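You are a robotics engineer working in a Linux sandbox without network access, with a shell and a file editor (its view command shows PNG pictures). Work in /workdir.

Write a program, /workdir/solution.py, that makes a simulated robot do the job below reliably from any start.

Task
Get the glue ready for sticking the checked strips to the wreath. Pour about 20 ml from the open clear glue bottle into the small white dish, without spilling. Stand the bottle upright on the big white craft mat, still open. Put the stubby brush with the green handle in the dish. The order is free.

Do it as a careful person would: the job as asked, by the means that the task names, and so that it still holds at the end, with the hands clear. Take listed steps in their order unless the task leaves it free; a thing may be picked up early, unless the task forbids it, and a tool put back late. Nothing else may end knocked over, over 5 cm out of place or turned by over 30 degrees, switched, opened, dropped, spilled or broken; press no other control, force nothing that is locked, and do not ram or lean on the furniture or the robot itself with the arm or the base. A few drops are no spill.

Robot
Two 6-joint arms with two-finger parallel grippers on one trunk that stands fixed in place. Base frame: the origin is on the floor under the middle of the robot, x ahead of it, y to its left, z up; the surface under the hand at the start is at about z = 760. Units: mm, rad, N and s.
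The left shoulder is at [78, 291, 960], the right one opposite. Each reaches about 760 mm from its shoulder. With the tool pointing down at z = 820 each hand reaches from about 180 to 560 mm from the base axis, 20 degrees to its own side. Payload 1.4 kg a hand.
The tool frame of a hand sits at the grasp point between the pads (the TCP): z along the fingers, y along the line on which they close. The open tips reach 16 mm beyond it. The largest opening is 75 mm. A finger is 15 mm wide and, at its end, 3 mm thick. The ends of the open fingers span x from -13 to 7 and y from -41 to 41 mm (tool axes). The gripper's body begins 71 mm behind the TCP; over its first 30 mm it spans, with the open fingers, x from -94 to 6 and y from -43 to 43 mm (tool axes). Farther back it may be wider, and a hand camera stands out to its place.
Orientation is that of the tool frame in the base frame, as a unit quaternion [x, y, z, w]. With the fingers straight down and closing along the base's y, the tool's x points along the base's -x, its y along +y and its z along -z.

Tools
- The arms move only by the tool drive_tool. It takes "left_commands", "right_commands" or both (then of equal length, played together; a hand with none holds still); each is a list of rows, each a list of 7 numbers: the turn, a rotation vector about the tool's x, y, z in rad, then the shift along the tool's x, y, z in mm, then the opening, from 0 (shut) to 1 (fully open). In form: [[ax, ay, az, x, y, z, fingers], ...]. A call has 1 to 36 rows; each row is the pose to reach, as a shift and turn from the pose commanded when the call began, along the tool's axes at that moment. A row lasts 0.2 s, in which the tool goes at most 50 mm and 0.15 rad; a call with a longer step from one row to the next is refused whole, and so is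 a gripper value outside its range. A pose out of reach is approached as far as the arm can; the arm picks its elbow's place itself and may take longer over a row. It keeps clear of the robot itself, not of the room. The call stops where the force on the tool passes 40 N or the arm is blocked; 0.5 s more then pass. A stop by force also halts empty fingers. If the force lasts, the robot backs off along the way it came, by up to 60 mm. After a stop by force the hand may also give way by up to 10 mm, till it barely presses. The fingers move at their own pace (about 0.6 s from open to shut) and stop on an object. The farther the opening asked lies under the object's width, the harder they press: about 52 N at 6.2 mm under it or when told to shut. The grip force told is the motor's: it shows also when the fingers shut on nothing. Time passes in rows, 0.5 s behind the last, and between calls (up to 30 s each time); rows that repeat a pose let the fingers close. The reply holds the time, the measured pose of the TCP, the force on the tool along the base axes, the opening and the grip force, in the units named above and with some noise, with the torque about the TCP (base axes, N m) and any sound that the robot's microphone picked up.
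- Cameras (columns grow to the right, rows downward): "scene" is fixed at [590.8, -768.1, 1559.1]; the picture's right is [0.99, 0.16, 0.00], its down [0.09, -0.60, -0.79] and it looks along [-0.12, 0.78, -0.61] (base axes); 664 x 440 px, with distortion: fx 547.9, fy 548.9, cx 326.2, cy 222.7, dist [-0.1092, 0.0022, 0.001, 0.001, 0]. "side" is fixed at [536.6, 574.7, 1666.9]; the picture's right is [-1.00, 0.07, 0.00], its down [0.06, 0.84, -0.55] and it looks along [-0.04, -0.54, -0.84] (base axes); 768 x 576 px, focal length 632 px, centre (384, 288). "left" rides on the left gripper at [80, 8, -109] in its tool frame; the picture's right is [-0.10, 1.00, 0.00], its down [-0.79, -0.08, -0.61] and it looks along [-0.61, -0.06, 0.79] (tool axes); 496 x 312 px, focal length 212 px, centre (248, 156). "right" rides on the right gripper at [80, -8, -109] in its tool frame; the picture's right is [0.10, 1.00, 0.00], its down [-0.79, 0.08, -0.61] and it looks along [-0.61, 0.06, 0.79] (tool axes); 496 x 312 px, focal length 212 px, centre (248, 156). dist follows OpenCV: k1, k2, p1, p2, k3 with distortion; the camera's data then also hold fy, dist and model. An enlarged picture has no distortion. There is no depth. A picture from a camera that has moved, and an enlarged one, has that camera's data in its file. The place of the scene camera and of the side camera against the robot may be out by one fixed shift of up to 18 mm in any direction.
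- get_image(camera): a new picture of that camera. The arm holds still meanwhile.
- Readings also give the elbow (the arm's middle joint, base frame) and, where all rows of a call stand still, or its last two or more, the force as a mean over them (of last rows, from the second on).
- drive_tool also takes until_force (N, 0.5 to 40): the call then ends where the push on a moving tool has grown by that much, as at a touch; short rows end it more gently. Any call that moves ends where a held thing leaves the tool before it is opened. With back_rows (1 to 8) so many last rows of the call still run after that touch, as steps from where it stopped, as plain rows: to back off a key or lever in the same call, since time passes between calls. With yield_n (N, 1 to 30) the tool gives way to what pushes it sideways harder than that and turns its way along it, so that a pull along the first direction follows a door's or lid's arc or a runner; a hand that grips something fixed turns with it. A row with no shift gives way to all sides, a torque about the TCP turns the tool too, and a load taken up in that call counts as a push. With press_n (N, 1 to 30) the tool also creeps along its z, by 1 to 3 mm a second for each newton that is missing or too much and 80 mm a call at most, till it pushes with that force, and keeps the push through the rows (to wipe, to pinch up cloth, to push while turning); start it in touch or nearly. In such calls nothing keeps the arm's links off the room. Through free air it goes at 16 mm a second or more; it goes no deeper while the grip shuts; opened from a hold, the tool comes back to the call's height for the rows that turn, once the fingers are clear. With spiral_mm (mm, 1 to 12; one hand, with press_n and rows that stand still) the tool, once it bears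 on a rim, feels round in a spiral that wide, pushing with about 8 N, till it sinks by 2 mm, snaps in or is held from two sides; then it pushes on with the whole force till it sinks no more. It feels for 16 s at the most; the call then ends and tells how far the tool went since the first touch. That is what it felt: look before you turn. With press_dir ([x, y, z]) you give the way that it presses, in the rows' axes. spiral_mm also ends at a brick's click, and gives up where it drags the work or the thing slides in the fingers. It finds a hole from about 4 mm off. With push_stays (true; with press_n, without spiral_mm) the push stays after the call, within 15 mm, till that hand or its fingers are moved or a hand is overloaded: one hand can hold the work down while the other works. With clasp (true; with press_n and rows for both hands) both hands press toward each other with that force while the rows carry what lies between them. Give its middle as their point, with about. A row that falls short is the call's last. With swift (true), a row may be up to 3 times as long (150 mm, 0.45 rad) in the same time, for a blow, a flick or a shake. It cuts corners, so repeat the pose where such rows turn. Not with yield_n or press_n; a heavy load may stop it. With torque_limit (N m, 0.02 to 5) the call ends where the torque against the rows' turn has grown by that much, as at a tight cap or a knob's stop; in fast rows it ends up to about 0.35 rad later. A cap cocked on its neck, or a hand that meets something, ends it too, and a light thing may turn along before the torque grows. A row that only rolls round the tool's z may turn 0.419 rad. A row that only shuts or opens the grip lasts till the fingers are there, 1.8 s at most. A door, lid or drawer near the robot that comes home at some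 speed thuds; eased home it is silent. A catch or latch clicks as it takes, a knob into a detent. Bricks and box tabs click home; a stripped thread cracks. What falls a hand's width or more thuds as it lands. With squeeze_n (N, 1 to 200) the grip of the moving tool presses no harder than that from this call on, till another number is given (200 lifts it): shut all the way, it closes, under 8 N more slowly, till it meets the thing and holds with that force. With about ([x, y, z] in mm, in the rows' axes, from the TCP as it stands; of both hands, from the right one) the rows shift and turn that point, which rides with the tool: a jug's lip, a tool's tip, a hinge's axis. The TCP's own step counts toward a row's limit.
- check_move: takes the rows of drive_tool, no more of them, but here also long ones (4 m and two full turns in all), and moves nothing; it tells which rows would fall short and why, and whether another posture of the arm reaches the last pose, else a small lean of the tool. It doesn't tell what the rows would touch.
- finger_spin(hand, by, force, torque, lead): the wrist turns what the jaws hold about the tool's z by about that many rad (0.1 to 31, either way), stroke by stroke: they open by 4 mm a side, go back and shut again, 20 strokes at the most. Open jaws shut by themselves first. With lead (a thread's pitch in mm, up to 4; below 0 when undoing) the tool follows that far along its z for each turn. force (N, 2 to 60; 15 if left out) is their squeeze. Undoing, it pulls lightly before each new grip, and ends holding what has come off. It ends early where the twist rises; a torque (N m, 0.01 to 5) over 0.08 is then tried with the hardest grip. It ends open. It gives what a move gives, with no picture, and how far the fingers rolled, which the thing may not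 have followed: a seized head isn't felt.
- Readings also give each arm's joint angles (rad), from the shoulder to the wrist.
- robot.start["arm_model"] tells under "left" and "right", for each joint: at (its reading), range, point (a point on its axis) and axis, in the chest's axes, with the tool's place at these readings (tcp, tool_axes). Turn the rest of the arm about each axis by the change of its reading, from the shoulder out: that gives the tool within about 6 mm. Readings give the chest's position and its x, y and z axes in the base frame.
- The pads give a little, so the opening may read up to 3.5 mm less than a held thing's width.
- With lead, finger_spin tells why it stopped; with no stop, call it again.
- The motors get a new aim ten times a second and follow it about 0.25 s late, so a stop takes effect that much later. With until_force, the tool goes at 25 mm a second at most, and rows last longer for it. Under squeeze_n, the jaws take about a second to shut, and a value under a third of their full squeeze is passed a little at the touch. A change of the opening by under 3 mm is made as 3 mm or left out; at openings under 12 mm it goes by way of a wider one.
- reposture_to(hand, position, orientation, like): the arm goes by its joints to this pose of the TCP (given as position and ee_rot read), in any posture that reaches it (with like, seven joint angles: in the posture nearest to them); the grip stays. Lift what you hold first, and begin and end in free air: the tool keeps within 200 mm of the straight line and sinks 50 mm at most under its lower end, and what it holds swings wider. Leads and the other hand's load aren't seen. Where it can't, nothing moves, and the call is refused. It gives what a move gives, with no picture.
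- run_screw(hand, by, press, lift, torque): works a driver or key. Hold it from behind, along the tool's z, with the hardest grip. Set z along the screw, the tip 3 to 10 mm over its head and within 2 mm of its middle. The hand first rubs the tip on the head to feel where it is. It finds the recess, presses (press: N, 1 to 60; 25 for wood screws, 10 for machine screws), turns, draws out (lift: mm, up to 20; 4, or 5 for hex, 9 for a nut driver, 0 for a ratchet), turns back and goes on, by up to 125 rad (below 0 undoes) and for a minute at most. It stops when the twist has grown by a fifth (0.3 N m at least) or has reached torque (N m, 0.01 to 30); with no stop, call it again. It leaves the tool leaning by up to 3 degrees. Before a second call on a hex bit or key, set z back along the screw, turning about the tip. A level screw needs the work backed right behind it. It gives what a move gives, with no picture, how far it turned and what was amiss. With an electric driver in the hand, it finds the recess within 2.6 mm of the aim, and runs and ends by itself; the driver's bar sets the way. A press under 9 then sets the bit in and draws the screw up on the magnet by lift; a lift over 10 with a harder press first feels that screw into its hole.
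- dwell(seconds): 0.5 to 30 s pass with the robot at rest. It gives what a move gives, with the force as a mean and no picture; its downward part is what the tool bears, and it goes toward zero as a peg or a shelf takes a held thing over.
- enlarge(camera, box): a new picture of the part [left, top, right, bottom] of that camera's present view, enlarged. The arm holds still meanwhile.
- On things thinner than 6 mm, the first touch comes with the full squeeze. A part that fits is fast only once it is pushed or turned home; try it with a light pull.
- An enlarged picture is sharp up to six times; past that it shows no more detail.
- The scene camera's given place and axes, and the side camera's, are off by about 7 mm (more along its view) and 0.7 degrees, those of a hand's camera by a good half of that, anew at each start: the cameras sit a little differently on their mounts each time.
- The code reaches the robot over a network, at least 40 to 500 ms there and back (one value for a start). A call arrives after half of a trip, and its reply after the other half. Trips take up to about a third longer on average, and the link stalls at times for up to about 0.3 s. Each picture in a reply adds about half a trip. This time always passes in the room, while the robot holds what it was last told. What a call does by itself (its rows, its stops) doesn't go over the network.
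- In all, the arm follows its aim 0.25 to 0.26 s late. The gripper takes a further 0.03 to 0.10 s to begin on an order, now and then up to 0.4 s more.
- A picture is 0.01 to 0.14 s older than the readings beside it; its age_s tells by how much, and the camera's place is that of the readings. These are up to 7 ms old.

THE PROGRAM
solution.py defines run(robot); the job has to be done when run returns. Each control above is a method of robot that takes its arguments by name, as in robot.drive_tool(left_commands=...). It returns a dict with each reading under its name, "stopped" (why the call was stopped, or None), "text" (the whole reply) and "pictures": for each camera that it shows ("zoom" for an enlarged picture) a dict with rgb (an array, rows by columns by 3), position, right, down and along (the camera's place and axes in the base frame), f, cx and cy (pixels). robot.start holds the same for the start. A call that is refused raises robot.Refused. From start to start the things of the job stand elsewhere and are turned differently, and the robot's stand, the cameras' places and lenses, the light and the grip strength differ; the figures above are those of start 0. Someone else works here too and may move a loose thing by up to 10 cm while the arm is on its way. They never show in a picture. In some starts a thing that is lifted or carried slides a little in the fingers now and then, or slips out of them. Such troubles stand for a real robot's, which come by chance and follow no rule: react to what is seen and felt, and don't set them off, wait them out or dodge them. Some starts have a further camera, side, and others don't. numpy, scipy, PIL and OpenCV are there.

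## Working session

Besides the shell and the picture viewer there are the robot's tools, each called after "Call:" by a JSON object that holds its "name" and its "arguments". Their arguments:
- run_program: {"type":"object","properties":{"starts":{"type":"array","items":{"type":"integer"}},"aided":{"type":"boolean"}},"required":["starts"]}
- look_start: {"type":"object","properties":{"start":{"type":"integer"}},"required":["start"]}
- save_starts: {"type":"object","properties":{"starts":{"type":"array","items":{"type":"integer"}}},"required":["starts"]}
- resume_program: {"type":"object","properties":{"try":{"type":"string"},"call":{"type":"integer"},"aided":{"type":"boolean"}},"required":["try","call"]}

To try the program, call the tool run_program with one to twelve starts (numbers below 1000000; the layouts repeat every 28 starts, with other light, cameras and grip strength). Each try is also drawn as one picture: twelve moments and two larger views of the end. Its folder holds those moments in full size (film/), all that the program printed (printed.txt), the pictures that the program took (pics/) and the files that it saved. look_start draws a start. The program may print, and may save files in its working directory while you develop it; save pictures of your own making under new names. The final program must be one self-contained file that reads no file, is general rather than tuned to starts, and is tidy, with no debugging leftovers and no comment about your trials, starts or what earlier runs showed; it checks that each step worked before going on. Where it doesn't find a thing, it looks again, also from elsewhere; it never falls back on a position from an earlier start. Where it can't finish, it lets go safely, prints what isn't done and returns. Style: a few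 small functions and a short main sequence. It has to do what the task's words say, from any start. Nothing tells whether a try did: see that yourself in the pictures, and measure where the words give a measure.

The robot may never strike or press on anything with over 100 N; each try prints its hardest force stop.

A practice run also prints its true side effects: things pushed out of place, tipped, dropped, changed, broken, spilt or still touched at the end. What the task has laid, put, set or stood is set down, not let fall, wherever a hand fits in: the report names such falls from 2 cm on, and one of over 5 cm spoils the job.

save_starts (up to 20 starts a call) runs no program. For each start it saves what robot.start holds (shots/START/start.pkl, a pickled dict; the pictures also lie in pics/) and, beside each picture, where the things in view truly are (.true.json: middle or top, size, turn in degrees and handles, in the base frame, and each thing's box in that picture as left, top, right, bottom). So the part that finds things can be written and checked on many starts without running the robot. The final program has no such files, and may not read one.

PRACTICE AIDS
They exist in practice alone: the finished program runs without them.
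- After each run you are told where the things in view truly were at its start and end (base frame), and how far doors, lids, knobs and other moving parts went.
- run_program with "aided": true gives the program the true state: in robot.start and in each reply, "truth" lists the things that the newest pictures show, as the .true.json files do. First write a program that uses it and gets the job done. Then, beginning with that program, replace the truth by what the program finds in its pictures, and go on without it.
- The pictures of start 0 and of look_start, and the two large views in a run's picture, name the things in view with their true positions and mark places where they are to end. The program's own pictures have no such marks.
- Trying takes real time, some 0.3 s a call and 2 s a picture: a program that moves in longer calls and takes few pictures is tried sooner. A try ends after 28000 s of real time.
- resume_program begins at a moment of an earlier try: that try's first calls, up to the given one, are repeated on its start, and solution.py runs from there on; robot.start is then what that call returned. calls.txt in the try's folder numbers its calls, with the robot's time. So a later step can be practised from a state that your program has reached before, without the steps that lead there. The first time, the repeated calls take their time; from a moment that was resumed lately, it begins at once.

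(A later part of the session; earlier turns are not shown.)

```bash
cd /workdir && cat src/c_arm.py
```

```text
# ---------------------------------------------------------------- the arms and what they have seen

class Arm:
    """One arm: its measured pose, the pose it was last told, and what it holds."""

    def __init__(self, robot, side):
        self.robot, self.side = robot, side
        self.opening, self.held, self.hold, self.taken_at = WIDE_OPEN, None, None, None
        self.read(robot.start)
        self.aim = self.pose

    def read(self, reply):
        self.pose = at(reply[f'{self.side}_position'])
        self.pose[:3, :3] = Rotation.from_quat(reply[f'{self.side}_ee_rot']).as_matrix()
        self.width = reply[f'{self.side}_gripper_width']

    def here(self):
        """The measured place with the told axes; starting every move from it takes out the sag."""
        return at(origin(self.pose) - origin(self.aim)) @ self.aim

    def play(self, poses, **options):
        """Drives through the poses in one call, and tells whether the last was reached."""
        steps = inv(self.here()) @ poses
        rows = np.c_[Rotation.from_matrix(steps[:, :3, :3]).as_rotvec(), origin(steps), [self.opening / WIDE_OPEN] * len(steps)]
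        reply = self.robot.drive_tool(**{f'{self.side}_commands': rows.tolist()}, **options)
        self.read(reply)
        cut_short = 'out of reach' in reply['text'] or reply['stopped'] and 'until_force' not in options
        self.aim = self.pose if cut_short else poses[-1]
        if self.held and self.width < GRIP_WIDTHS[self.held][0]:
            name, self.held = self.held, None
            raise Trouble(f'the {name} left the fingers')
        return not reply['stopped'] and norm(origin(self.pose) - origin(poses[-1])) < 35

    def follow(self, path, stride):
        poses = paced(path, stride)
        for part in np.array_split(poses, len(poses) // 25 + 1):
            if not self.play(part):
                raise Trouble(f'the {self.side} arm was held up')

    def glide(self, goal, stride=15):
        self.follow(between(self.here(), goal), stride)

    def settle(self, goal, stride=10):
        """Goes straight to the goal and nudges the tool till the readings agree."""
        for _ in range(4):
            self.glide(goal, stride)
            if norm(origin(self.pose) - origin(goal)) < 2:
                return

    def touch_down(self, depth):
        """Lowers the tool, by this depth at most, till it bears on something twice at the same height."""
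        lowest, height = at(-depth * Z) @ self.here(), np.inf
        while height - origin(self.pose)[2] > 2.5:
            height = origin(self.pose)[2]
            if self.play(paced(between(self.here(), lowest), 4), until_force=7):
                raise Trouble('nothing was felt under the hand')

    def open(self, opening=WIDE_OPEN):
        self.opening, self.held = opening, None
        self.play(self.here()[None])

    def grip(self, name, hold):
        self.opening = 0
        self.play(self.here()[None], squeeze_n=25)
        narrowest, widest = GRIP_WIDTHS[name]
        if not narrowest < self.width < widest:
            raise Trouble(f'the fingers missed the {name}')
        self.held, self.hold, self.taken_at = name, hold, self.here()

    def look(self):
        return self.robot.get_image(camera=self.side)['pictures'][self.side]

    def body(self):
        """Balls that fill the hand and what it holds."""
        return loaded_hand(self.held, self.hold) if self.held else hand_balls(self.opening)


GRIP_WIDTHS = {'bottle': (36, 50), 'brush': (12, 36)}
THING_BALLS = {'bottle': np.array([[0, 0, 20, 23], [0, 0, 50, 23], [0, 0, 80, 22], [0, 0, 106, 12]]),
               'brush': np.array([[-8, 0, 7, 9], [18, 0, 7, 9], [44, 0, 7, 9]])}


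def loaded_hand(name, hold):
    thing = THING_BALLS[name]
    return np.vstack([hand_balls(GRIP_WIDTHS[name][1] - 5), np.c_[carry(inv(hold), thing[:, :3]), thing[:, 3]]])


class Bench:
    """The robot and its chart of the table. The hands find the charted things shifted by the offset."""

    def __init__(self, robot):
        self.robot = robot
        self.arms = [Arm(robot, side) for side in SHOULDERS]
        self.things, self.obstacles, self.offset = {}, {}, np.zeros(3)
        self.poured, self.dry_floor, self.thorough = 0., None, False

    def place(self, name):
        return at(self.offset) @ self.things[name]

    def holder(self, name):
        return next((arm for arm in self.arms if arm.held == name), None)

    def ease(self, arm, tools, body, floor=-50):
        """The mm that each tool pose leaves to the joints' limits, the robot, the table and what is on it."""
        joints, play = inverse(arm.side, tools)
        within = play > 0
        if not within.any():
            return play - 20
        centres = np.hstack([carry(tools[within], body[:, :3]), forward(arm.side, joints[within])[1]])
        radii = np.r_[body[:, 3], 34, 40, 42, 34, 34, 45]
        fingertips, forearm = np.arange(len(radii)) < 4, np.arange(len(radii)) >= len(radii) - 3
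        outside = np.abs(centres - CROSSBAR_MIDDLE) - CROSSBAR_HALF
        charted = centres - self.offset
        height = charted[..., 2] - TABLE
        gaps = [norm(np.maximum(outside, 0), axis=-1), height - floor, height + 50 * fingertips]
        gaps += [norm((centres - shoulder)[..., :2], axis=-1) - 50 + 500 * forearm for shoulder in SHOULDERS.values()]
        for name, (distance, top) in self.obstacles.items():
            above = height - top + 70 * fingertips * (name == 'clutter')
            gaps.append(np.hypot(look_up(distance, charted), np.maximum(above, 0)))
        gaps = np.vstack([(np.array(gaps) - radii).min(-1), 1.5 * play[within]])
        play = play - 20
        play[within] = -4 * np.logaddexp.reduce(-gaps / 4)
        return play

    def travel(self, arm, goal):
        """Takes the tool to the goal by the joints, bending the way round whatever is near."""
        share = np.linspace(0, 1, 241)[:, None, None]
        bulges = np.random.default_rng(0).normal(size=(500, 6)) * np.linspace(0, .7, 500)[:, None]
        start, end = inverse(arm.side, arm.here())[0], inverse(arm.side, goal)[0]
        ways = start + share * (end - start) + 4 * share * (1 - share) * bulges
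        tools = forward(arm.side, ways[::10])[0]
        ease = self.ease(arm, tools, arm.body(), CAP_HEIGHT if arm.held else BOTTLE_HEIGHT)
        if arm.held == 'bottle':
            ease = np.minimum(ease, 3 * (58 - np.degrees(np.arccos(np.clip((tools @ inv(arm.hold))[..., 2, 2], -1, 1)))))
        slack = 100 * share[::10, 0]
        lack = (np.minimum(np.minimum(ease[0] + slack, ease[-1] + slack[::-1]), 30) - ease).max(0)
        best = (lack + 8 * norm(bulges, axis=1)).argmin()
        if lack[best] > 25:
            raise Trouble(f'the {arm.side} arm has no clear way')
        arm.follow(forward(arm.side, ways[:, best])[0], 25 if arm.held else 36)

    def park(self, arm):
        """Swings an empty arm back beside its shoulder, out of the cameras' sight."""
        rest = forward(arm.side, np.array([1.9 * np.sign(SHOULDERS[arm.side][1]), -.2, 2, 1.15, 0, 0]))[0]
        if not arm.held and norm(origin(arm.pose) - origin(rest)) > 40:
            self.travel(arm, rest)

    def fixed_views(self):
        for arm in self.arms:
            self.park(arm)
        for camera in sorted({'scene', 'side'} & set(self.robot.start['pictures'])):
            yield self.robot.get_image(camera=camera)['pictures'][camera]

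    def hand_views(self):
        for arm in self.arms:
            outward = np.sign(SHOULDERS[arm.side][1])
            for yaw in [] if arm.held else [.9, .2, -.5]:
                self.travel(arm, forward(arm.side, np.array([outward * yaw, .15, 1.35, 1.4, 0, 0]))[0])
                yield arm.look()
            self.park(arm)

    def survey(self, *names):
        """Finds the things and charts the table, with the hand cameras too if the fixed ones aren't sure."""
        pictures, frames, sureness = [], [], []
        for views in self.fixed_views, self.hand_views:
            for picture in views():
                found = [FINDERS[name][0](picture) for name in names]
                pictures.append(picture)
                frames.append([frame for frame, _ in found])
                sureness.append([score / FINDERS[name][1] for name, (_, score) in zip(names, found)])
                if min(sureness[-1]) > 1.25 and not self.thorough:
                    break
            missing = [name for name, sure in zip(names, np.max(sureness, 0)) if sure < 1]
            if not missing and not self.thorough:
                break
        if missing:
            raise Trouble(f'the {missing[0]} was not found')
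        main = np.min(sureness, 1).argmax()
        for k, name in enumerate(names):
            self.things[name] = frames[main if sureness[main][k] >= 1 else np.argmax(sureness, 0)[k]][k]
        self.offset = np.zeros(3)
        self.obstacles = {'clutter': (distance_from(find_clutter(pictures[main])), CLUTTER_HEIGHT)}
        self.chart_caps(pictures[main])

    def chart_caps(self, picture):
        caps = find_caps(picture)
        for name, middle, radius in ('bottle', 0, 25), ('dish', 0, 45), ('brush', 18, 38):
            if name in self.things:
                caps &= norm(GROUND - origin(self.things[name] @ at(middle * X)), axis=-1) > radius
        known = self.obstacles.get('caps', (np.inf,))[0]
        self.obstacles['caps'] = np.minimum(known, distance_from(caps) - 5), CAP_HEIGHT

    def sight(self, arm, name, reach):
        """Finds a thing again with the hand camera; gives the picture and the thing's frame in it."""
        picture, expected = arm.look(), self.place(name)
        if name == 'brush':
            frame, score = find_brush(picture, self.offset[2])
        else:
            outline = bottle_outline if name == 'bottle' else dish_outline
            frame, score = locate(picture, outline, expected, (reach, reach, min(reach, 24)), 4)
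        if score < .5 or norm(origin(frame) - origin(expected)) > 1.5 * reach:
            raise Trouble(f'the {name} is not where it was seen')
        anchor = {'bottle': 66, 'dish': DISH_HEIGHT, 'brush': 0}[name] * Z
        self.offset = self.offset + origin(frame @ at(anchor)) - origin(expected @ at(anchor))
        if name == 'brush':
            self.things[name] = at(-self.offset) @ frame
        if not arm.held and reach > 40:
            self.chart_caps({**picture, 'position': picture['position'] - self.offset})
        return picture, frame

    def hover(self, arm, name, ways, body, cost=0):
        """Of the ways (option, stage, pose in the thing's frame) takes the easiest to its first stage, and looks."""
        choice = None
        for _ in range(4):
            tools = self.place(name) @ ways
            ease = self.ease(arm, tools, body).min(1)
            merit = liking(ease) - cost
            if choice is not None and (ease[choice] > 12 or merit[choice] > merit.max() - 3):
                break
            choice = merit.argmax()
            if ease[choice] < -12:
                raise Trouble(f'the {name} is out of reach')
            self.travel(arm, tools[choice, 0])
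            self.sight(arm, name, 60)
        return choice


def liking(ease):
    """More ease is better, but ever less so."""
    return np.minimum(ease, 25 * np.tanh(ease / 25))
```

```bash
cd /workdir && cat src/d_steps.py src/e_main.py dev.py
```

```text
# ---------------------------------------------------------------- the bottle

HEADINGS = np.arange(0, 360, 7.5)
POURING_HOLDS = [(at(66 * Z) @ turn(Y, 90 + pitch) @ turn(Z, 180), abs(pitch - 48) / 6) for pitch in (42, 46, 50, 54, 58)]
REACHING_HOLDS = [(at(height * Z) @ turn(Y, 90 + pitch), 2) for pitch, height in ((20, 78), (26, 76), (33, 72), (42, 68))]
POURS = mesh(HEADINGS, [-40, -20, 0, 20, 40], [0, 10])
POUR_COSTS = np.abs(POURS[:, 1]) / 12 + POURS[:, 2] / 2
ENTRY_TILT, REST_TILT, FIRST_TILT, STEEPEST = 40, 66, 76, 112
ML_PER_DEGREE = 4.3


def standing_ways(hold):
    """For each heading the tool hovering, before, on and lifting a standing bottle."""
    before = hold @ at(-65 * Z)
    camera_above = hold[2, 0] > 0
    hovering = at(75 * Z) @ before if camera_above else at(70 * Z) @ hold @ at(-130 * Z) @ turn(Y, 14)
    return turn(Z, HEADINGS)[:, None] @ np.array([hovering, before, hold, at(60 * Z) @ hold])


def pouring(pours, tilts):
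    """The bottle in the dish's frame, mouth over the dish, for each pour (heading, skew, shortfall) and tilt."""
    heading, skew, shortfall = pours.T[..., None]
    tilts = np.asarray(tilts, float)
    sin, cos = np.sin(np.radians(tilts)), np.cos(np.radians(tilts))
    height = np.maximum(68 + 37 * np.maximum(cos, 0), np.interp(tilts, [40, 60], [68, 34]) + BOTTLE_RADIUS * sin + BOTTLE_HEIGHT * cos)
    mouth = (np.interp(tilts, [40, 66, 76], [0, 8, 4]) - shortfall)[..., None] * X + height[:, None] * Z
    return turn(Z, heading) @ at(mouth) @ turn(Y, tilts) @ turn(Z, -skew) @ at(-BOTTLE_HEIGHT * Z)


def pouring_ways(hold):
    return pouring(POURS, [ENTRY_TILT, 60, 80, 98]) @ hold


def free_spots(bench, on_mat):
    """Bare places to stand the bottle, on the mat or else near the dish, and the mm to spare at each."""
    spots = (GROUND[::7, ::7] if on_mat else GROUND[::14, ::14]).reshape(-1, 3)
    room = np.minimum(look_up(bench.obstacles['clutter'][0], spots) + 8, look_up(bench.obstacles['caps'][0], spots))
    inside = (MAT_SIZE / 2 - np.abs(carry(inv(bench.things['mat']), spots)[:, :2])).min(1)
    room = np.minimum(room, inside if on_mat else np.minimum(np.abs(inside), 350 - norm(spots - origin(bench.things['dish']), axis=1)))
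    return at(spots[room > 42] + bench.offset), (room[room > 42] - 38) * .7


def standing_ease(bench, arm, hold, spots):
    """The ease for each spot and heading."""
    return bench.ease(arm, spots[:, None, None] @ standing_ways(hold), hand_balls(WIDE_OPEN)).min(2)


def best_spots(bench, arm, hold, spots, room):
    return liking(np.minimum(standing_ease(bench, arm, hold, spots).max(1), room))


def plan_bottle(bench, pour):
    """Chooses arm and hold; with them a spot to move the bottle to first, if the job can't be done from where it is."""
    bottle, mat = bench.place('bottle')[None], free_spots(bench, True)
    options = [(arm, hold, cost) for arm in bench.arms for hold, cost in POURING_HOLDS + REACHING_HOLDS]
    costs = np.array([cost for _, _, cost in options])
    taking = np.array([best_spots(bench, arm, hold, bottle, 99)[0] for arm, hold, _ in options])
    finishing = np.full(len(options), -99.)
    for k, (arm, hold, _) in enumerate(options):
        if hold[2, 0] > 0 or not pour:
            finishing[k] = best_spots(bench, arm, hold, *mat).max(initial=-99)
        if hold[2, 0] > 0 and pour:
            ease = bench.ease(arm, bench.place('dish') @ pouring_ways(hold), loaded_hand('bottle', hold)).min(1)
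            finishing[k] = min(finishing[k], (liking(ease) - POUR_COSTS).max() + 5)
    direct = np.minimum(taking, finishing) - costs
    if direct.max() < 8:
        spots, room = free_spots(bench, False)
        standing = np.array([best_spots(bench, arm, hold, spots, room) for arm, hold, _ in options])
        onward = (np.minimum(standing, finishing[:, None]) - costs[:, None]).max(0)
        moving = np.minimum(np.minimum(standing, onward), taking[:, None]) + (standing + onward) / 10 - 3
        if moving.max(initial=-99) > direct.max() + 4:
            k, spot = np.unravel_index(moving.argmax(), moving.shape)
            return *options[k][:2], spots[[spot]]
    return *options[direct.argmax()][:2], None


def check_hold(arm, picture, least):
    """Corrects the hold by where the picture shows the bottle's neck, if that is off by more than the least."""
    expected = arm.pose @ inv(arm.hold)
    frame, score = locate(picture, neck_outline, expected, (12, 12, 0))
    if score > .5 and norm(origin(frame) - origin(expected)) > least:
        arm.hold = inv(frame) @ arm.pose


def take_bottle(bench, arm, hold):
    ways = standing_ways(hold)
    _, before, grasp, _ = ways[bench.hover(arm, 'bottle', ways, hand_balls(WIDE_OPEN))]
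    arm.glide(bench.place('bottle') @ before)
    bench.sight(arm, 'bottle', 24)
    arm.glide(bench.place('bottle') @ before)
    arm.settle(bench.place('bottle') @ grasp)
    arm.grip('bottle', hold)
    if hold[2, 0] > 0:
        check_hold(arm, arm.look(), 0)
    arm.glide(at(65 * Z) @ arm.here(), 8)


def set_bottle_down(bench, arm, spots, room):
    """Stands the bottle on the easiest of the spots, and sees it upright there before leaving."""
    ease = standing_ease(bench, arm, arm.hold, spots)
    merit = np.minimum(liking(ease), liking(room)[:, None]) + (liking(ease) + liking(room)[:, None]) / 4
    spot, heading = np.unravel_index(merit.argmax(), merit.shape)
    hovering, before, grasp, lifted = spots[spot] @ standing_ways(arm.hold)[heading]
    bench.travel(arm, lifted)
    arm.glide(at(32 * Z) @ grasp, 8)
    arm.touch_down(70)
    arm.open()
    landing = at(origin(arm.pose) - origin(grasp))
    bench.things['bottle'] = at(-bench.offset) @ landing @ spots[spot]
    arm.glide(landing @ before, 8)
    arm.glide(landing @ hovering)
    bench.sight(arm, 'bottle', 24)


def fetch_bottle(bench, pour):
    """The arm that holds the bottle, which is first found, moved within reach and taken if need be."""
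    for _ in range(3):
        if bench.holder('bottle'):
            return bench.holder('bottle')
        bench.survey('bottle', 'dish', 'mat')
        arm, hold, spot = plan_bottle(bench, pour)
        take_bottle(bench, arm, hold)
        if spot is not None:
            set_bottle_down(bench, arm, spot, np.zeros(1))
    raise Trouble('the bottle could not be brought within reach')


def tip_bottle(bench, arm, pour, tilts):
    return (bench.place('dish') @ pouring(pour[None], tilts) @ arm.hold)[0]


def measure_glue(bench, arm):
    """The ml in the dish: by how much of its floor is white at first, and then by the level."""
    picture, dish = bench.sight(arm, 'dish', 20)
    check_hold(arm, picture, 4)
    whiteness, volume = gauge(picture, dish)
    if bench.dry_floor is None:
        bench.dry_floor = whiteness
    wet = np.clip((whiteness - bench.dry_floor - .04) / .35, 0, 1)
    return max(volume, 4 * wet) if wet > .6 else 4 * wet


def further_tilt(gain, lacking):
    """Degrees to add for the next dip. A dip gives about a 36th of the square of the ml that lie above the lip."""
    wanted = min(lacking, 1 + lacking / 2, 6)
    return (gain + min(6 * (np.sqrt(wanted) - np.sqrt(gain)), .75 * lacking)) / ML_PER_DEGREE


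def pour_glue(bench):
    """Tips the bottle over the dish in short dips, and measures the glue in the dish after each."""
    arm = fetch_bottle(bench, True)
    pour = POURS[bench.hover(arm, 'dish', pouring_ways(arm.hold), arm.body(), POUR_COSTS)]
    arm.glide(tip_bottle(bench, arm, pour, [ENTRY_TILT])[0])
    arm.follow(tip_bottle(bench, arm, pour, np.linspace(ENTRY_TILT, REST_TILT, 99)), 18)
    tilt, bench.poured = FIRST_TILT, measure_glue(bench, arm)
    while bench.poured < PORTION - 1.3 and tilt < STEEPEST:
        dip = np.r_[np.linspace(REST_TILT, tilt, 9)[1:], [tilt] * 15, np.linspace(tilt, REST_TILT - 4, 9)[1:], REST_TILT]
        if not arm.play(tip_bottle(bench, arm, pour, dip)):
            raise Trouble('the pour was held up')
        gain = max(measure_glue(bench, arm) - bench.poured, 0)
        bench.poured += gain
        tilt += further_tilt(gain, max(PORTION - bench.poured, 0))
    arm.follow(tip_bottle(bench, arm, pour, np.linspace(REST_TILT, ENTRY_TILT, 99)), 18)
    if bench.poured < PORTION - 3:
        raise Trouble(f'only {bench.poured:.0f} ml came out')


def bottle_is_on_mat(bench):
    bench.survey('bottle', 'dish', 'mat')
    foot = origin(inv(bench.things['mat']) @ bench.things['bottle'])
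    return (MAT_SIZE / 2 - np.abs(foot[:2])).min() > BOTTLE_RADIUS + 4


def stand_bottle(bench):
    """Stands the bottle on the mat, and checks from outside that all of its foot is on it."""
    if bench.holder('bottle') or not bottle_is_on_mat(bench):
        set_bottle_down(bench, fetch_bottle(bench, False), *free_spots(bench, True))
        if not bottle_is_on_mat(bench):
            raise Trouble('the bottle is not on the mat')


# ---------------------------------------------------------------- the brush

BRUSH_OPENING = 50.
PINCHES = mesh([-20, 0, 20], [-14, -7, 0, 7, 14], [55, 70, 85, 100, 115], [0, 180])
BRUSH_HOLDS = (at([-4.5, 0, 8]) @ turn(Z, PINCHES[:, 0]) @ turn(X, PINCHES[:, 1]) @ turn(Y, 90 + PINCHES[:, 2])
               @ turn(Z, PINCHES[:, 3]) @ at([2, 0, -10]))
BRUSH_COSTS = np.abs(PINCHES[:, :3] - [0, 0, 85]) @ [.3, .6, .08]
BRUSH_IN_DISH = turn(Z, HEADINGS) @ at([17, 0, 6]) @ turn(Y, 34) @ at(-52 * X)


def lifted(poses, *heights):
    return at(np.outer(heights, Z)) @ poses[..., None, :, :]


def aligned(hold):
    """The hold once the shutting fingers have turned the brush square to them."""
    return turn(Z, np.degrees(np.arctan(hold[0, 1] / hold[1, 1]))) @ hold


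def take_brush(bench):
    bench.survey('brush', 'dish', 'bottle')
    for name, radius, top in ('bottle', BOTTLE_RADIUS + 10, BOTTLE_HEIGHT), ('dish', DISH_RADIUS, DISH_HEIGHT):
        bench.obstacles[name] = norm(GROUND - origin(bench.things[name]), axis=-1) - radius, top
    ways, body = lifted(BRUSH_HOLDS, 135, 45, 0), hand_balls(BRUSH_OPENING)
    plans = []
    for arm in bench.arms:
        laying = [bench.ease(arm, bench.place('dish') @ lifted(BRUSH_IN_DISH @ aligned(hold), 70, 0), hand_balls(40)).min(1).max()
                  for hold in BRUSH_HOLDS]
        costs = BRUSH_COSTS + np.maximum(8 - np.array(laying), 0)
        plans.append(((liking(bench.ease(arm, bench.place('brush') @ ways, body).min(1)) - costs).max(), arm, costs))
    _, arm, costs = max(plans, key=lambda plan: plan[0])
    arm.opening = BRUSH_OPENING
    hold = BRUSH_HOLDS[bench.hover(arm, 'brush', ways, body, costs)]
    arm.glide(at(45 * Z) @ bench.place('brush') @ hold)
    bench.sight(arm, 'brush', 24)
    arm.settle(at(30 * Z) @ bench.place('brush') @ hold)
    arm.touch_down(65)
    bench.offset[2] += (origin(arm.pose) - origin(bench.place('brush') @ hold))[2] + 2 - BRUSH_OPENING / 2 * abs(hold[2, 1])
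    arm.glide(at(3 * Z) @ arm.here())
    bench.sight(arm, 'brush', 16)
    arm.settle(at([0, 0, (origin(arm.pose) - origin(bench.place('brush') @ hold))[2]]) @ bench.place('brush') @ hold)
    arm.grip('brush', aligned(hold))
    arm.glide(at(65 * Z) @ arm.here(), 8)
    return arm


def brush_is_in_dish(bench, arm):
    picture, dish = bench.sight(arm, 'dish', 32)
    _, green, warm = top_view(picture, origin(dish)[2] - TABLE + 35)
    teal = GROUND[(green > .13) & (warm < -.8 * green) & (warm > -2.4 * green)]
    return (norm((teal - origin(dish))[:, :2], axis=1) < DISH_RADIUS).sum() * CELL ** 2 > 300


def put_brush(bench):
    """Lays the brush in the dish, bristles in the glue and handle on the rim."""
    arm = bench.holder('brush') or take_brush(bench)
    ways = lifted(BRUSH_IN_DISH @ arm.hold, 70, 0)
    above, lying = ways[bench.hover(arm, 'dish', ways, hand_balls(40))]
    arm.glide(at(35 * Z) @ bench.place('dish') @ lying)
    bench.sight(arm, 'dish', 20)
    arm.glide(at(12 * Z) @ bench.place('dish') @ lying, 6)
    arm.settle(at(2 * Z) @ bench.place('dish') @ lying, 4)
    arm.open(BRUSH_OPENING)
    arm.glide(at(30 * Z) @ arm.here(), 6)
    arm.glide(at(110 * Z) @ arm.here())
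    if not brush_is_in_dish(bench, arm):
        raise Trouble('the brush is not in the dish')


# ---------------------------------------------------------------- the job

def back_off(bench):
    """Lifts each low hand clear of the table, and brings a tipped bottle back up."""
    for arm in bench.arms:
        if not arm.held and not arm.opening:
            arm.open(BRUSH_OPENING if arm.width < 36 else WIDE_OPEN)
        if origin(arm.pose)[2] < TABLE + (130 if arm.held else 165):
            goal = at(70 * Z) @ arm.here() @ at(0 * Z if arm.held else -65 * Z)
            if arm.held == 'bottle':
                axis = (arm.pose @ inv(arm.hold))[:3, 2]
                upright = turn(np.cross(axis, Z), max(np.degrees(np.arccos(min(axis[2], 1))) - ENTRY_TILT, 0))
                goal = at(origin(goal)) @ upright @ at(-origin(goal)) @ goal
            arm.play(paced(between(arm.here(), goal), 20))


def clear_hands(bench):
    """Puts anything still held back where it was taken from, and parks the arms."""
    for arm in bench.arms:
        if arm.held:
            bench.travel(arm, at(65 * Z) @ arm.taken_at)
            arm.glide(at(25 * Z) @ arm.taken_at, 8)
            arm.touch_down(60)
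            arm.open()
            back_off(bench)
        bench.park(arm)


def attempt(bench, step):
    """Tries a step till it works, five times at most."""
    for count in range(5):
        bench.thorough = count > 2
        try:
            back_off(bench)
            step(bench)
            return True
        except (Trouble, bench.robot.Refused) as trouble:
            print(f'{step.__name__}: {trouble}')
    return False


def run(robot):
    bench = Bench(robot)
    for step in pour_glue, stand_bottle, put_brush, clear_hands:
        if not attempt(bench, step):
            print('Not done:', step.__name__.replace('_', ' '))


# ---- development logging
import time as _time, traceback as _tb
np.set_printoptions(precision=1, suppress=True, linewidth=200)
class _Spy:
    def __init__(s, robot): s._r = robot; s.start = robot.start; s.n = 0; s.Refused = robot.Refused; s.t = 0; s.truth = {}
    def __getattr__(s, name):
        def call(**kw):
            r = getattr(s._r, name)(**kw); s.n += 1; s.t = r.get('time', s.t)
            if name == 'drive_tool':
                side = [k for k in kw if k.endswith('_commands')][0][:-9]
                extra = [l for l in r['text'].split('\n') if l and not l.startswith(('left_', 'right_', 'chest', 'time', 'right joints', 'left joints'))]
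                print(f"  {s.n:3d} t{s.t:.0f} {side[0]} {len(kw[side+'_commands']):2d}r", np.array(r[side+'_position']), 'F', np.array(r[side+'_ft_force']), 'w', r[side+'_gripper_width'], *[f'{k}={v}' for k, v in kw.items() if 'commands' not in k], *[e[:110] for e in extra], end='')
            else:
                tr = {t['name']: t for t in r.get('truth', [])}
                print(f"  {s.n:3d} {name} {kw.get('camera')}", *[f"{n.split()[-1]}{np.array(tr[n]['centre'])}/{tr[n]['yaw']:.0f}/{tr[n]['tilt']}" for n in ('tacky glue bottle', 'glue dish', 'stubby brush') if n in tr])
            return r
        return call
_play = Arm.play
def _p(s, poses, **kw):
    try: return _play(s, poses, **kw)
    finally: print(' err', origin(s.pose) - origin(poses[-1]), f"{np.degrees(Rotation.from_matrix(s.pose[:3,:3].T@poses[-1][:3,:3]).magnitude()):.1f}deg")
Arm.play = _p
def _d(f): return 'None' if f is None else f"{origin(f)} lean{np.degrees(f[:2,2])} yaw{np.degrees(np.arctan2(f[1,0],f[0,0])):.0f}"
def _wrap(name, show):
    fn = globals()[name]
    def w(*a, **k):
        out = fn(*a, **k); print('   >', name, show(out, *a)); return out
    w.__name__ = name; globals()[name] = w
_wrap('locate', lambda o, p, ol, g, *a: f"{ol.__name__[:-8]} {o[1]:.2f} {_d(o[0])} rel{origin(inv(g)@o[0])}")
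_wrap('find_brush', lambda o, *a: f"{o[1]:.2f} {_d(o[0])}")
_wrap('find_mat', lambda o, *a: f"{o[1]:.2f} {_d(o[0])}")
_wrap('gauge', lambda o, *a: f'{o[0]:.2f} {o[1]:.1f}')
_wrap('measure_glue', lambda o, *a: f'{o:.1f} ml')
_wrap('plan_bottle', lambda o, *a: f"{o[0].side} pitch {np.degrees(np.arcsin(-o[1][2,2])):.0f} camup {o[1][2,0]>0} {None if o[2] is None else origin(o[2])}")
FINDERS.update(brush=(find_brush, FINDERS['brush'][1]), mat=(find_mat, FINDERS['mat'][1]))
_tip = tip_bottle
def tip_bottle(b, a, pour, tilts):
    if len(tilts) < 40: print('   > tip', pour, f'{max(tilts):.1f} x{sum(np.array(tilts)==max(tilts))}')
    return _tip(b, a, pour, tilts)
_sight = Bench.sight
def _s(s, arm, name, reach):
    o = _sight(s, arm, name, reach); print('   > offset', s.offset); return o
Bench.sight = _s
_hover = Bench.hover
def _h(s, arm, name, ways, body, cost=0):
    k = _hover(s, arm, name, ways, body, cost); print('   > hover', name, arm.side, k, PINCHES[k] if name == 'brush' else '', 'ease', s.ease(arm, s.place(name) @ ways[k], body)); return k
Bench.hover = _h
_run = run
def run(robot):
    spy = _Spy(robot)
    def zoom(name, r, half):
        for camn in ('side', 'scene'):
            c = spy.start['pictures'].get(camn); T = {t['name']: t for t in r.get('truth', [])}
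            if c is None or name not in T: continue
            u, v = project(c, np.array(T[name]['centre'])); H, W = c['rgb'].shape[:2]; h = half * H / 440; w = h * W / H
            u = np.clip(u, w, W - w); v = np.clip(v, h, H - h)
            spy.enlarge(camera=camn, box=[int(u - w), int(v - h), int(u + w), int(v + h)])
    try:
        zoom('tacky glue bottle', robot.start, 37)
        _run(spy)
        if 'truth' in robot.start:
            r = spy.get_image(camera='scene'); zoom('tacky glue bottle', r, 37); zoom('glue dish', r, 37)
    except Exception: print(_tb.format_exc())
```

```bash
cd /workdir && for s in 3 9 18 4; do echo "== $s"; ls -la --time-style=full-iso runs/011_start$s | head -8; grep -E "measure_glue|> tip|^[a-zN]" runs/011_start$s/printed.txt | cut -c1-150 | tr '\n' ';' | sed 's/   > //g'; echo; done
```

```text
== 3
total 1392
drwxr-xr-x  4 agent agent    4096 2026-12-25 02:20:57.164879596 +0000 .
drwxr-xr-x 14 agent agent    4096 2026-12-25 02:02:45.934802350 +0000 ..
-rw-r--r--  1 agent agent    4161 1970-01-01 00:00:00.000000000 +0000 calls.txt
drwxr-xr-x  2 agent agent    4096 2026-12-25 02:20:57.124879598 +0000 film
-rw-r--r--  1 agent agent 1310943 1970-01-01 00:00:00.000000000 +0000 film.png
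drwxr-xr-x  2 agent agent    4096 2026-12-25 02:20:25.120881036 +0000 pics
-rw-r--r--  1 agent agent   33738 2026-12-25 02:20:25.140881035 +0000 printed.txt
pour_glue: the bottle is not where it was seen;pour_glue: nothing was felt under the hand;tip [105.  20.   0.] 40.0 x1;pour_glue: the dish is not where it was seen;tip [105.  20.   0.] 40.0 x1;pour_glue: the dish is not where it was seen;tip [105.  20.   0.] 40.0 x1;pour_glue: the dish is not where it was seen;Not done: pour glue;stand_bottle: the right arm was held up;stand_bottle: the right arm was held up;stand_bottle: the bottle is not on the mat;stand_bottle: the left arm was held up;stand_bottle: the left arm was held up;Not done: stand bottle;put_brush: the brush left the fingers;put_brush: the brush is not where it was seen;put_brush: the right arm was held up;put_brush: the left arm was held up;put_brush: the left arm was held up;Not done: put brush;
== 9
total 1484
drwxr-xr-x  4 agent agent    4096 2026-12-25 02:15:01.628895563 +0000 .
drwxr-xr-x 14 agent agent    4096 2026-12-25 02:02:45.934802350 +0000 ..
-rw-r--r--  1 agent agent    2287 1970-01-01 00:00:00.000000000 +0000 calls.txt
drwxr-xr-x  2 agent agent    4096 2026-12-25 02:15:01.612895564 +0000 film
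-rw-r--r--  1 agent agent 1427563 1970-01-01 00:00:00.000000000 +0000 film.png
drwxr-xr-x  2 agent agent    4096 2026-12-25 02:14:25.808424306 +0000 pics
-rw-r--r--  1 agent agent   16493 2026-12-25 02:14:25.829704518 +0000 printed.txt
tip [ 90. -40.   0.] 40.0 x1;measure_glue 0.0 ml;tip [ 90. -40.   0.] 76.0 x16;measure_glue 0.7 ml;tip [ 90. -40.   0.] 78.4 x16;measure_glue 3.8 ml;tip [ 90. -40.   0.] 80.1 x16;measure_glue 10.6 ml;tip [ 90. -40.   0.] 81.4 x16;measure_glue 13.3 ml;tip [ 90. -40.   0.] 82.6 x16;measure_glue 17.3 ml;tip [ 90. -40.   0.] 82.9 x16;measure_glue 25.5 ml;put_brush: the dish is not where it was seen;put_brush: the dish is not where it was seen;put_brush: the dish is not where it was seen;put_brush: the dish is not where it was seen;put_brush: the dish is not where it was seen;Not done: put brush;
== 18
total 1512
drwxr-xr-x  4 agent agent    4096 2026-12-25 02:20:42.496880255 +0000 .
drwxr-xr-x 14 agent agent    4096 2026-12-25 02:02:45.934802350 +0000 ..
-rw-r--r--  1 agent agent    3278 1970-01-01 00:00:00.000000000 +0000 calls.txt
drwxr-xr-x  2 agent agent    4096 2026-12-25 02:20:42.456880257 +0000 film
-rw-r--r--  1 agent agent 1447722 1970-01-01 00:00:00.000000000 +0000 film.png
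drwxr-xr-x  2 agent agent    4096 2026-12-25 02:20:06.620407926 +0000 pics
-rw-r--r--  1 agent agent   27149 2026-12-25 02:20:06.636881866 +0000 printed.txt
tip [270.   0.   0.] 40.0 x1;measure_glue 0.0 ml;tip [270.   0.   0.] 76.0 x16;measure_glue 0.0 ml;tip [270.   0.   0.] 79.4 x16;measure_glue 0.0 ml;tip [270.   0.   0.] 82.8 x16;measure_glue 0.0 ml;tip [270.   0.   0.] 86.3 x16;measure_glue 0.0 ml;tip [270.   0.   0.] 89.7 x16;measure_glue 3.6 ml;tip [270.   0.   0.] 91.3 x16;measure_glue 3.7 ml;tip [270.   0.   0.] 94.1 x16;measure_glue 13.3 ml;tip [270.   0.   0.] 95.0 x16;measure_glue 17.9 ml;tip [270.   0.   0.] 95.0 x16;measure_glue 19.7 ml;put_brush: the dish is not where it was seen;put_brush: the dish is not where it was seen;put_brush: the brush is not where it was seen;put_brush: the brush is not where it was seen;put_brush: the brush is not where it was seen;Not done: put brush;
== 4
total 1548
drwxr-xr-x  4 agent agent    4096 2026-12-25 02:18:38.668885816 +0000 .
drwxr-xr-x 14 agent agent    4096 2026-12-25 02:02:45.934802350 +0000 ..
-rw-r--r--  1 agent agent    3244 1970-01-01 00:00:00.000000000 +0000 calls.txt
drwxr-xr-x  2 agent agent    4096 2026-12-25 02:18:38.608885819 +0000 film
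-rw-r--r--  1 agent agent 1487032 1970-01-01 00:00:00.000000000 +0000 film.png
drwxr-xr-x  2 agent agent    4096 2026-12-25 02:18:03.598432052 +0000 pics
-rw-r--r--  1 agent agent   23571 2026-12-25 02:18:03.612887390 +0000 printed.txt
tip [292.5 -20.    0. ] 40.0 x1;measure_glue 0.0 ml;tip [292.5 -20.    0. ] 76.0 x16;measure_glue 0.0 ml;tip [292.5 -20.    0. ] 79.4 x16;measure_glue 0.0 ml;tip [292.5 -20.    0. ] 82.8 x16;measure_glue 0.0 ml;tip [292.5 -20.    0. ] 86.3 x16;measure_glue 0.0 ml;tip [292.5 -20.    0. ] 89.7 x16;measure_glue 4.2 ml;tip [292.5 -20.    0. ] 91.2 x16;measure_glue 13.3 ml;tip [292.5 -20.    0. ] 92.0 x16;measure_glue 17.3 ml;tip [292.5 -20.    0. ] 92.3 x16;measure_glue 19.7 ml;put_brush: the brush is not where it was seen;put_brush: the dish is not where it was seen;put_brush: the brush is not where it was seen;
```

```bash
cd /workdir && awk '/find_brush/{f=1} f' runs/011_start3/printed.txt | cut -c1-220 | head -120
```

```text
   > find_brush 0.94 [ 572.4 -223.9  760. ] lean[0. 0.] yaw19
   > locate dish 0.99 [450.9  -6.4 760. ] lean[0. 0.] yaw0 rel[ 0.9 -6.4  0. ]
   > locate bottle 0.76 [544.5 351.2 760. ] lean[0. 0.] yaw0 rel[ 94.5 351.2   0. ]
  142 get_image side bottle[541. 355. 820.]/-105/0 dish[438.  -5. 775.]/-127/0 brush[ 579. -220.  767.]/18/0
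   > find_brush 0.97 [ 563.5 -215.6  760. ] lean[0. 0.] yaw18
   > locate dish 1.27 [436.7   3.2 760. ] lean[0. 0.] yaw0 rel[-13.3   3.2   0. ]
   > locate bottle 0.79 [537.  370.1 760. ] lean[0. 0.] yaw0 rel[ 87.  370.1   0. ]
  143 t393 r 24r [ 552.8 -218.1  914.5] F [-11.   -1.3  -2.6] w 49.7 err [-1.3  0.5  2.8] 0.6deg
  144 get_image right bottle[541. 355. 820.]/-105/0 dish[438.  -5. 775.]/-127/0 brush[ 579. -220.  767.]/18/0
   > find_brush 0.95 [ 576.5 -223.   760. ] lean[0. 0.] yaw23
   > offset [13.1 -7.4  0. ]
   > hover brush right 72 [ 0  0 70  0] ease [35.6 62.4 18.5]
  145 t396 r  7r [ 571.  -224.4  827.6] F [1.5 0.9 2.3] w 49.7 err [3.5 2.4 5.9] 1.0deg
  146 get_image right bottle[541. 355. 820.]/-105/0 dish[438.  -5. 775.]/-127/0 brush[ 579. -220.  767.]/18/0
   > find_brush 0.88 [ 573.7 -224.3  760. ] lean[0. 0.] yaw22
   > offset [10.2 -8.7  0. ]
  147 t398 r  3r [ 564.  -227.1  804.7] F [4.4 1.6 1.3] w 49.7 err [-0.6  0.9 -2. ] 0.5deg
  148 t398 r  1r [ 563.7 -228.9  804.4] F [-4.4  0.3 -0.1] w 49.7 err [-0.9 -0.9 -2.3] 0.5deg
  149 t399 r  1r [ 563.3 -228.6  805.4] F [-4.6  0.4 -0.8] w 49.7 err [-1.3 -0.6 -1.3] 0.3deg
  150 t402 r 17r [ 566.2 -228.7  779.9] F [2.1 0.4 0.4] w 49.7 until_force=7 stopped in row 12 (right hand): the force on the tool changed by as much as was asked; the commanded pose now  err [ 2.9 -0.1 39.5] 0.6deg
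  151 t404 r 10r [ 564.  -228.9  779.8] F [0.1 0.1 0.7] w 49.7 until_force=7 stopped in row 5 (right hand): the force on the tool changed by as much as was asked; the commanded pose now l err [ 0.7 -0.3 39.4] 0.3deg
  152 t405 r  1r [ 563.9 -228.5  780.1] F [-3.3 -0.2  0.8] w 49.7 err [-0.1  0.4 -2.7] 0.3deg
  153 get_image right bottle[541. 355. 820.]/-105/0 dish[438.  -5. 775.]/-127/0 brush[ 579. -220.  767.]/18/0
   > find_brush 0.75 [ 567.3 -224.2  765.1] lean[0. 0.] yaw23
   > offset [ 3.8 -8.6  5.1]
  154 t406 r  1r [ 564.  -228.3  780.6] F [10.4  2.1 -1.4] w 49.7 err [ 5.7 -0.3  0.5] 1.5deg
  155 t407 r  1r [ 562.2 -227.   780.8] F [10.3  1.  -1.8] w 49.7 err [3.9 1.  0.7] 2.2deg
  156 t408 r  1r [ 559.9 -227.7  780.3] F [6.3 0.8 0.2] w 49.7 err [1.6 0.3 0.2] 2.5deg
  157 t410 r  1r [ 556.7 -228.1  780. ] F [-2.8 -0.7  0.6] w 28.4 squeeze_n=25 err [-3.2 -0.4 -0.3] 1.8deg
  158 t413 r  9r [ 549.4 -229.   838.1] F [ 0.3 -1.   0.8] w 1.9 stopped in row 9 (right hand): the held thing left the tool; the commanded pose is now the measured one err [-7.3 -0.9 -6.9] 0.5deg
put_brush: the brush left the fingers
  159 t414 r  1r [ 549.5 -229.2  838.2] F [-0.1 -0.5  0.6] w 49.7 err [ 0.1 -0.2  0.1] 0.0deg
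  160 t416 r  7r [ 528.2 -235.2  961.5] F [ 3.4  1.7 -0.5] w 49.7 err [-0.6  2.1 -7.8] 1.0deg
  161 t422 r 24r [  -9.2 -516.9  985.5] F [ 0.3 -3.2  2.5] w 49.7 err [ 2.7 -6.5  8.3] 0.8deg
  162 get_image scene bottle[541. 355. 820.]/-105/0 dish[438.  -5. 775.]/-127/0 brush[ 573. -216.  775.]/-7/90
   > find_brush 0.73 [ 561.8 -215.   760. ] lean[0. 0.] yaw-4
   > locate dish 0.99 [450.8  -6.3 760. ] lean[0. 0.] yaw0 rel[ 0.8 -6.3  0. ]
   > locate bottle 0.76 [544.3 351.3 760. ] lean[0. 0.] yaw0 rel[ 94.3 351.3   0. ]
  163 get_image side bottle[541. 355. 820.]/-105/0 dish[438.  -5. 775.]/-127/0 brush[ 573. -216.  775.]/-7/90
   > find_brush 0.65 [ 556.5 -202.6  760. ] lean[0. 0.] yaw-7
   > locate dish 1.27 [436.6   3.4 760. ] lean[0. 0.] yaw0 rel[-13.4   3.4   0. ]
   > locate bottle 0.80 [537.  370.1 760. ] lean[0. 0.] yaw0 rel[ 87.  370.1   0. ]
  164 t435 r 23r [ 544.8 -197.2  915.4] F [-10.4  -2.7  -2.7] w 49.7 err [-2.   4.2  3.7] 0.5deg
  165 get_image right bottle[541. 355. 820.]/-105/0 dish[438.  -5. 775.]/-127/0 brush[ 573. -216.  775.]/-7/90
   > find_brush 0.33 [ 571.7 -216.5  760. ] lean[0. 0.] yaw-2
put_brush: the brush is not where it was seen
  166 t438 r  7r [ 543.6 -191.4 1027.4] F [-9.2 -2.3 -5.3] w 49.7 right hand out of reach, approached as far as the arm can: row 6 (row 6: joint 4 at its end (1 is at the shoul err [ 20.9   3.  -19.1] 5.4deg
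  167 t443 r 24r [ -33.8 -511.8 1022.8] F [-0.5 -4.6  4. ] w 49.7 err [-21.9  -1.4  45.6] 5.0deg
put_brush: the right arm was held up
  168 t445 r  2r [ -14.2 -512.   976. ] F [-2.  -3.4  3.2] w 49.7 err [-2.3 -1.6 -1.2] 4.7deg
  169 get_image scene bottle[541. 355. 820.]/-105/0 dish[438.  -5. 775.]/-127/0 brush[ 573. -216.  775.]/-7/90
   > find_brush 0.70 [ 561.4 -215.   760. ] lean[0. 0.] yaw-4
   > locate dish 0.99 [451.4  -6.3 760. ] lean[0. 0.] yaw0 rel[ 1.4 -6.3  0. ]
   > locate bottle 0.75 [544.1 351.3 760. ] lean[0. 0.] yaw0 rel[ 94.1 351.3   0. ]
  170 get_image side bottle[541. 355. 820.]/-105/0 dish[438.  -5. 775.]/-127/0 brush[ 573. -216.  775.]/-7/90
   > find_brush 0.64 [ 556.6 -202.5  760. ] lean[0. 0.] yaw-7
   > locate dish 1.27 [436.6   3.2 760. ] lean[0. 0.] yaw0 rel[-13.4   3.2   0. ]
   > locate bottle 0.79 [537.  370.1 760. ] lean[0. 0.] yaw0 rel[ 87.  370.1   0. ]
  171 t454 l 11r [ 247.1  541.5 1070.9] F [-1.4 -3.3 -4.5] w 75.1 err [-8.3 -4.7 16.5] 4.5deg
  172 get_image left bottle[541. 355. 820.]/-105/0 dish[438.  -5. 775.]/-127/0 brush[ 573. -216.  775.]/-7/90
   > find_brush 0.00 None
   > locate dish 0.53 [246.3 540.4 760. ] lean[0. 0.] yaw0 rel[-203.7  540.4    0. ]
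   > locate bottle 0.64 [525.5 375.1 760. ] lean[0. 0.] yaw0 rel[ 75.5 375.1   0. ]
  173 t460 l  8r [ 365.7  361.3 1066.9] F [-5.4 -0.4 -4.3] w 75.1 err [-2.4 -1.1 12.5] 5.0deg
  174 get_image left bottle[541. 355. 820.]/-105/0 dish[438.  -5. 775.]/-127/0 brush[ 573. -216.  775.]/-7/90
   > find_brush 0.00 None
   > locate dish 1.09 [436.2  26.2 760. ] lean[0. 0.] yaw0 rel[-13.8  26.2   0. ]
   > locate bottle 0.50 [499.9 366.9 760. ] lean[0. 0.] yaw0 rel[ 49.9 366.9   0. ]
  175 t465 l  8r [ 331.8  150.7 1057.9] F [-1.4  1.1 -1.2] w 75.1 err [-4.   1.4  3.5] 5.0deg
  176 get_image left bottle[541. 355. 820.]/-105/0 dish[438.  -5. 775.]/-127/0 brush[ 573. -216.  775.]/-7/90
   > find_brush 0.00 None
   > locate dish 1.18 [445.9   8.4 760. ] lean[0. 0.] yaw0 rel[-4.1  8.4  0. ]
   > locate bottle 0.63 [550.4 367.9 760. ] lean[0. 0.] yaw0 rel[100.4 367.9   0. ]
  177 t474 l 24r [  4.  515.8 943.2] F [-1.2  3.2  1.6] w 75.1 err [ 15.9   5.4 -34. ] 4.6deg
put_brush: the left arm was held up
  178 get_image scene bottle[541. 355. 820.]/-105/0 dish[438.  -5. 775.]/-127/0 brush[ 573. -216.  775.]/-7/90
   > find_brush 0.71 [ 561.6 -214.9  760. ] lean[0. 0.] yaw-4
   > locate dish 0.99 [450.7  -6.3 760. ] lean[0. 0.] yaw0 rel[ 0.7 -6.3  0. ]
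   > locate bottle 0.74 [544.4 351.3 760. ] lean[0. 0.] yaw0 rel[ 94.4 351.3   0. ]
  179 get_image side bottle[541. 355. 820.]/-105/0 dish[438.  -5. 775.]/-127/0 brush[ 573. -216.  775.]/-7/90
   > find_brush 0.64 [ 556.4 -202.5  760. ] lean[0. 0.] yaw-7
   > locate dish 1.26 [436.6   3.3 760. ] lean[0. 0.] yaw0 rel[-13.4   3.3   0. ]
   > locate bottle 0.79 [537.  370.1 760. ] lean[0. 0.] yaw0 rel[ 87.  370.1   0. ]
  180 t483 l 11r [ 245.9  540.9 1072.1] F [-1.7 -2.  -2. ] w 75.1 err [-9.5 -5.3 17.7] 4.6deg
  181 get_image left bottle[541. 355. 820.]/-105/0 dish[438.  -5. 775.]/-127/0 brush[ 573. -216.  775.]/-7/90
   > find_brush 0.00 None
   > locate dish 0.59 [696.7 301.4 760. ] lean[0. 0.] yaw0 rel[246.7 301.4   0. ]
   > locate bottle 0.64 [525.5 374.6 760. ] lean[0. 0.] yaw0 rel[ 75.5 374.6   0. ]
  182 t488 l  8r [ 367.5  358.7 1067.6] F [-5.4 -0.3 -5.8] w 75.1 err [-0.6 -3.7 13.2] 4.9deg
  183 get_image left bottle[541. 355. 820.]/-105/0 dish[438.  -5. 775.]/-127/0 brush[ 573. -216.  775.]/-7/90
   > find_brush 0.00 None
   > locate dish 1.12 [438.1  24.  760. ] lean[0. 0.] yaw0 rel[-11.9  24.    0. ]
   > locate bottle 0.46 [514.4 366.9 760. ] lean[0. 0.] yaw0 rel[ 64.4 366.9   0. ]
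  184 t494 l  8r [ 330.   152.6 1056.5] F [-1.4  2.3 -2.3] w 75.1 err [-5.8  3.3  2.1] 4.9deg
  185 get_image left bottle[541. 355. 820.]/-105/0 dish[438.  -5. 775.]/-127/0 brush[ 573. -216.  775.]/-7/90
   > find_brush 0.00 None
   > locate dish 1.18 [445.5   7.7 760. ] lean[0. 0.] yaw0 rel[-4.5  7.7  0. ]
   > locate bottle 0.63 [548.2 366.4 760. ] lean[0. 0.] yaw0 rel[ 98.2 366.4   0. ]
  186 t503 l 24r [  4.1 515.3 944. ] F [-0.1  2.1  0.9] w 75.1 err [ 16.    4.9 -33.2] 4.7deg
put_brush: the left arm was held up
Not done: put brush
  187 get_image scene bottle[541. 355. 820.]/-105/0 dish[438.  -5. 775.]/-127/0 brush[ 573. -216.  775.]/-7/90
  188 enlarge side bottle[541. 355. 820.]/-105/0 dish[438.  -5. 775.]/-127/0 brush[ 573. -216.  775.]/-7/90
  189 enlarge scene bottle[541. 355. 820.]/-105/0 dish[438.  -5. 775.]/-127/0 brush[ 573. -216.  775.]/-7/90
  190 enlarge side bottle[541. 355. 820.]/-105/0 dish[438.  -5. 775.]/-127/0 brush[ 573. -216.  775.]/-7/90
  191 enlarge scene bottle[541. 355. 820.]/-105/0 dish[438.  -5. 775.]/-127/0 brush[ 573. -216.  775.]/-7/90
```

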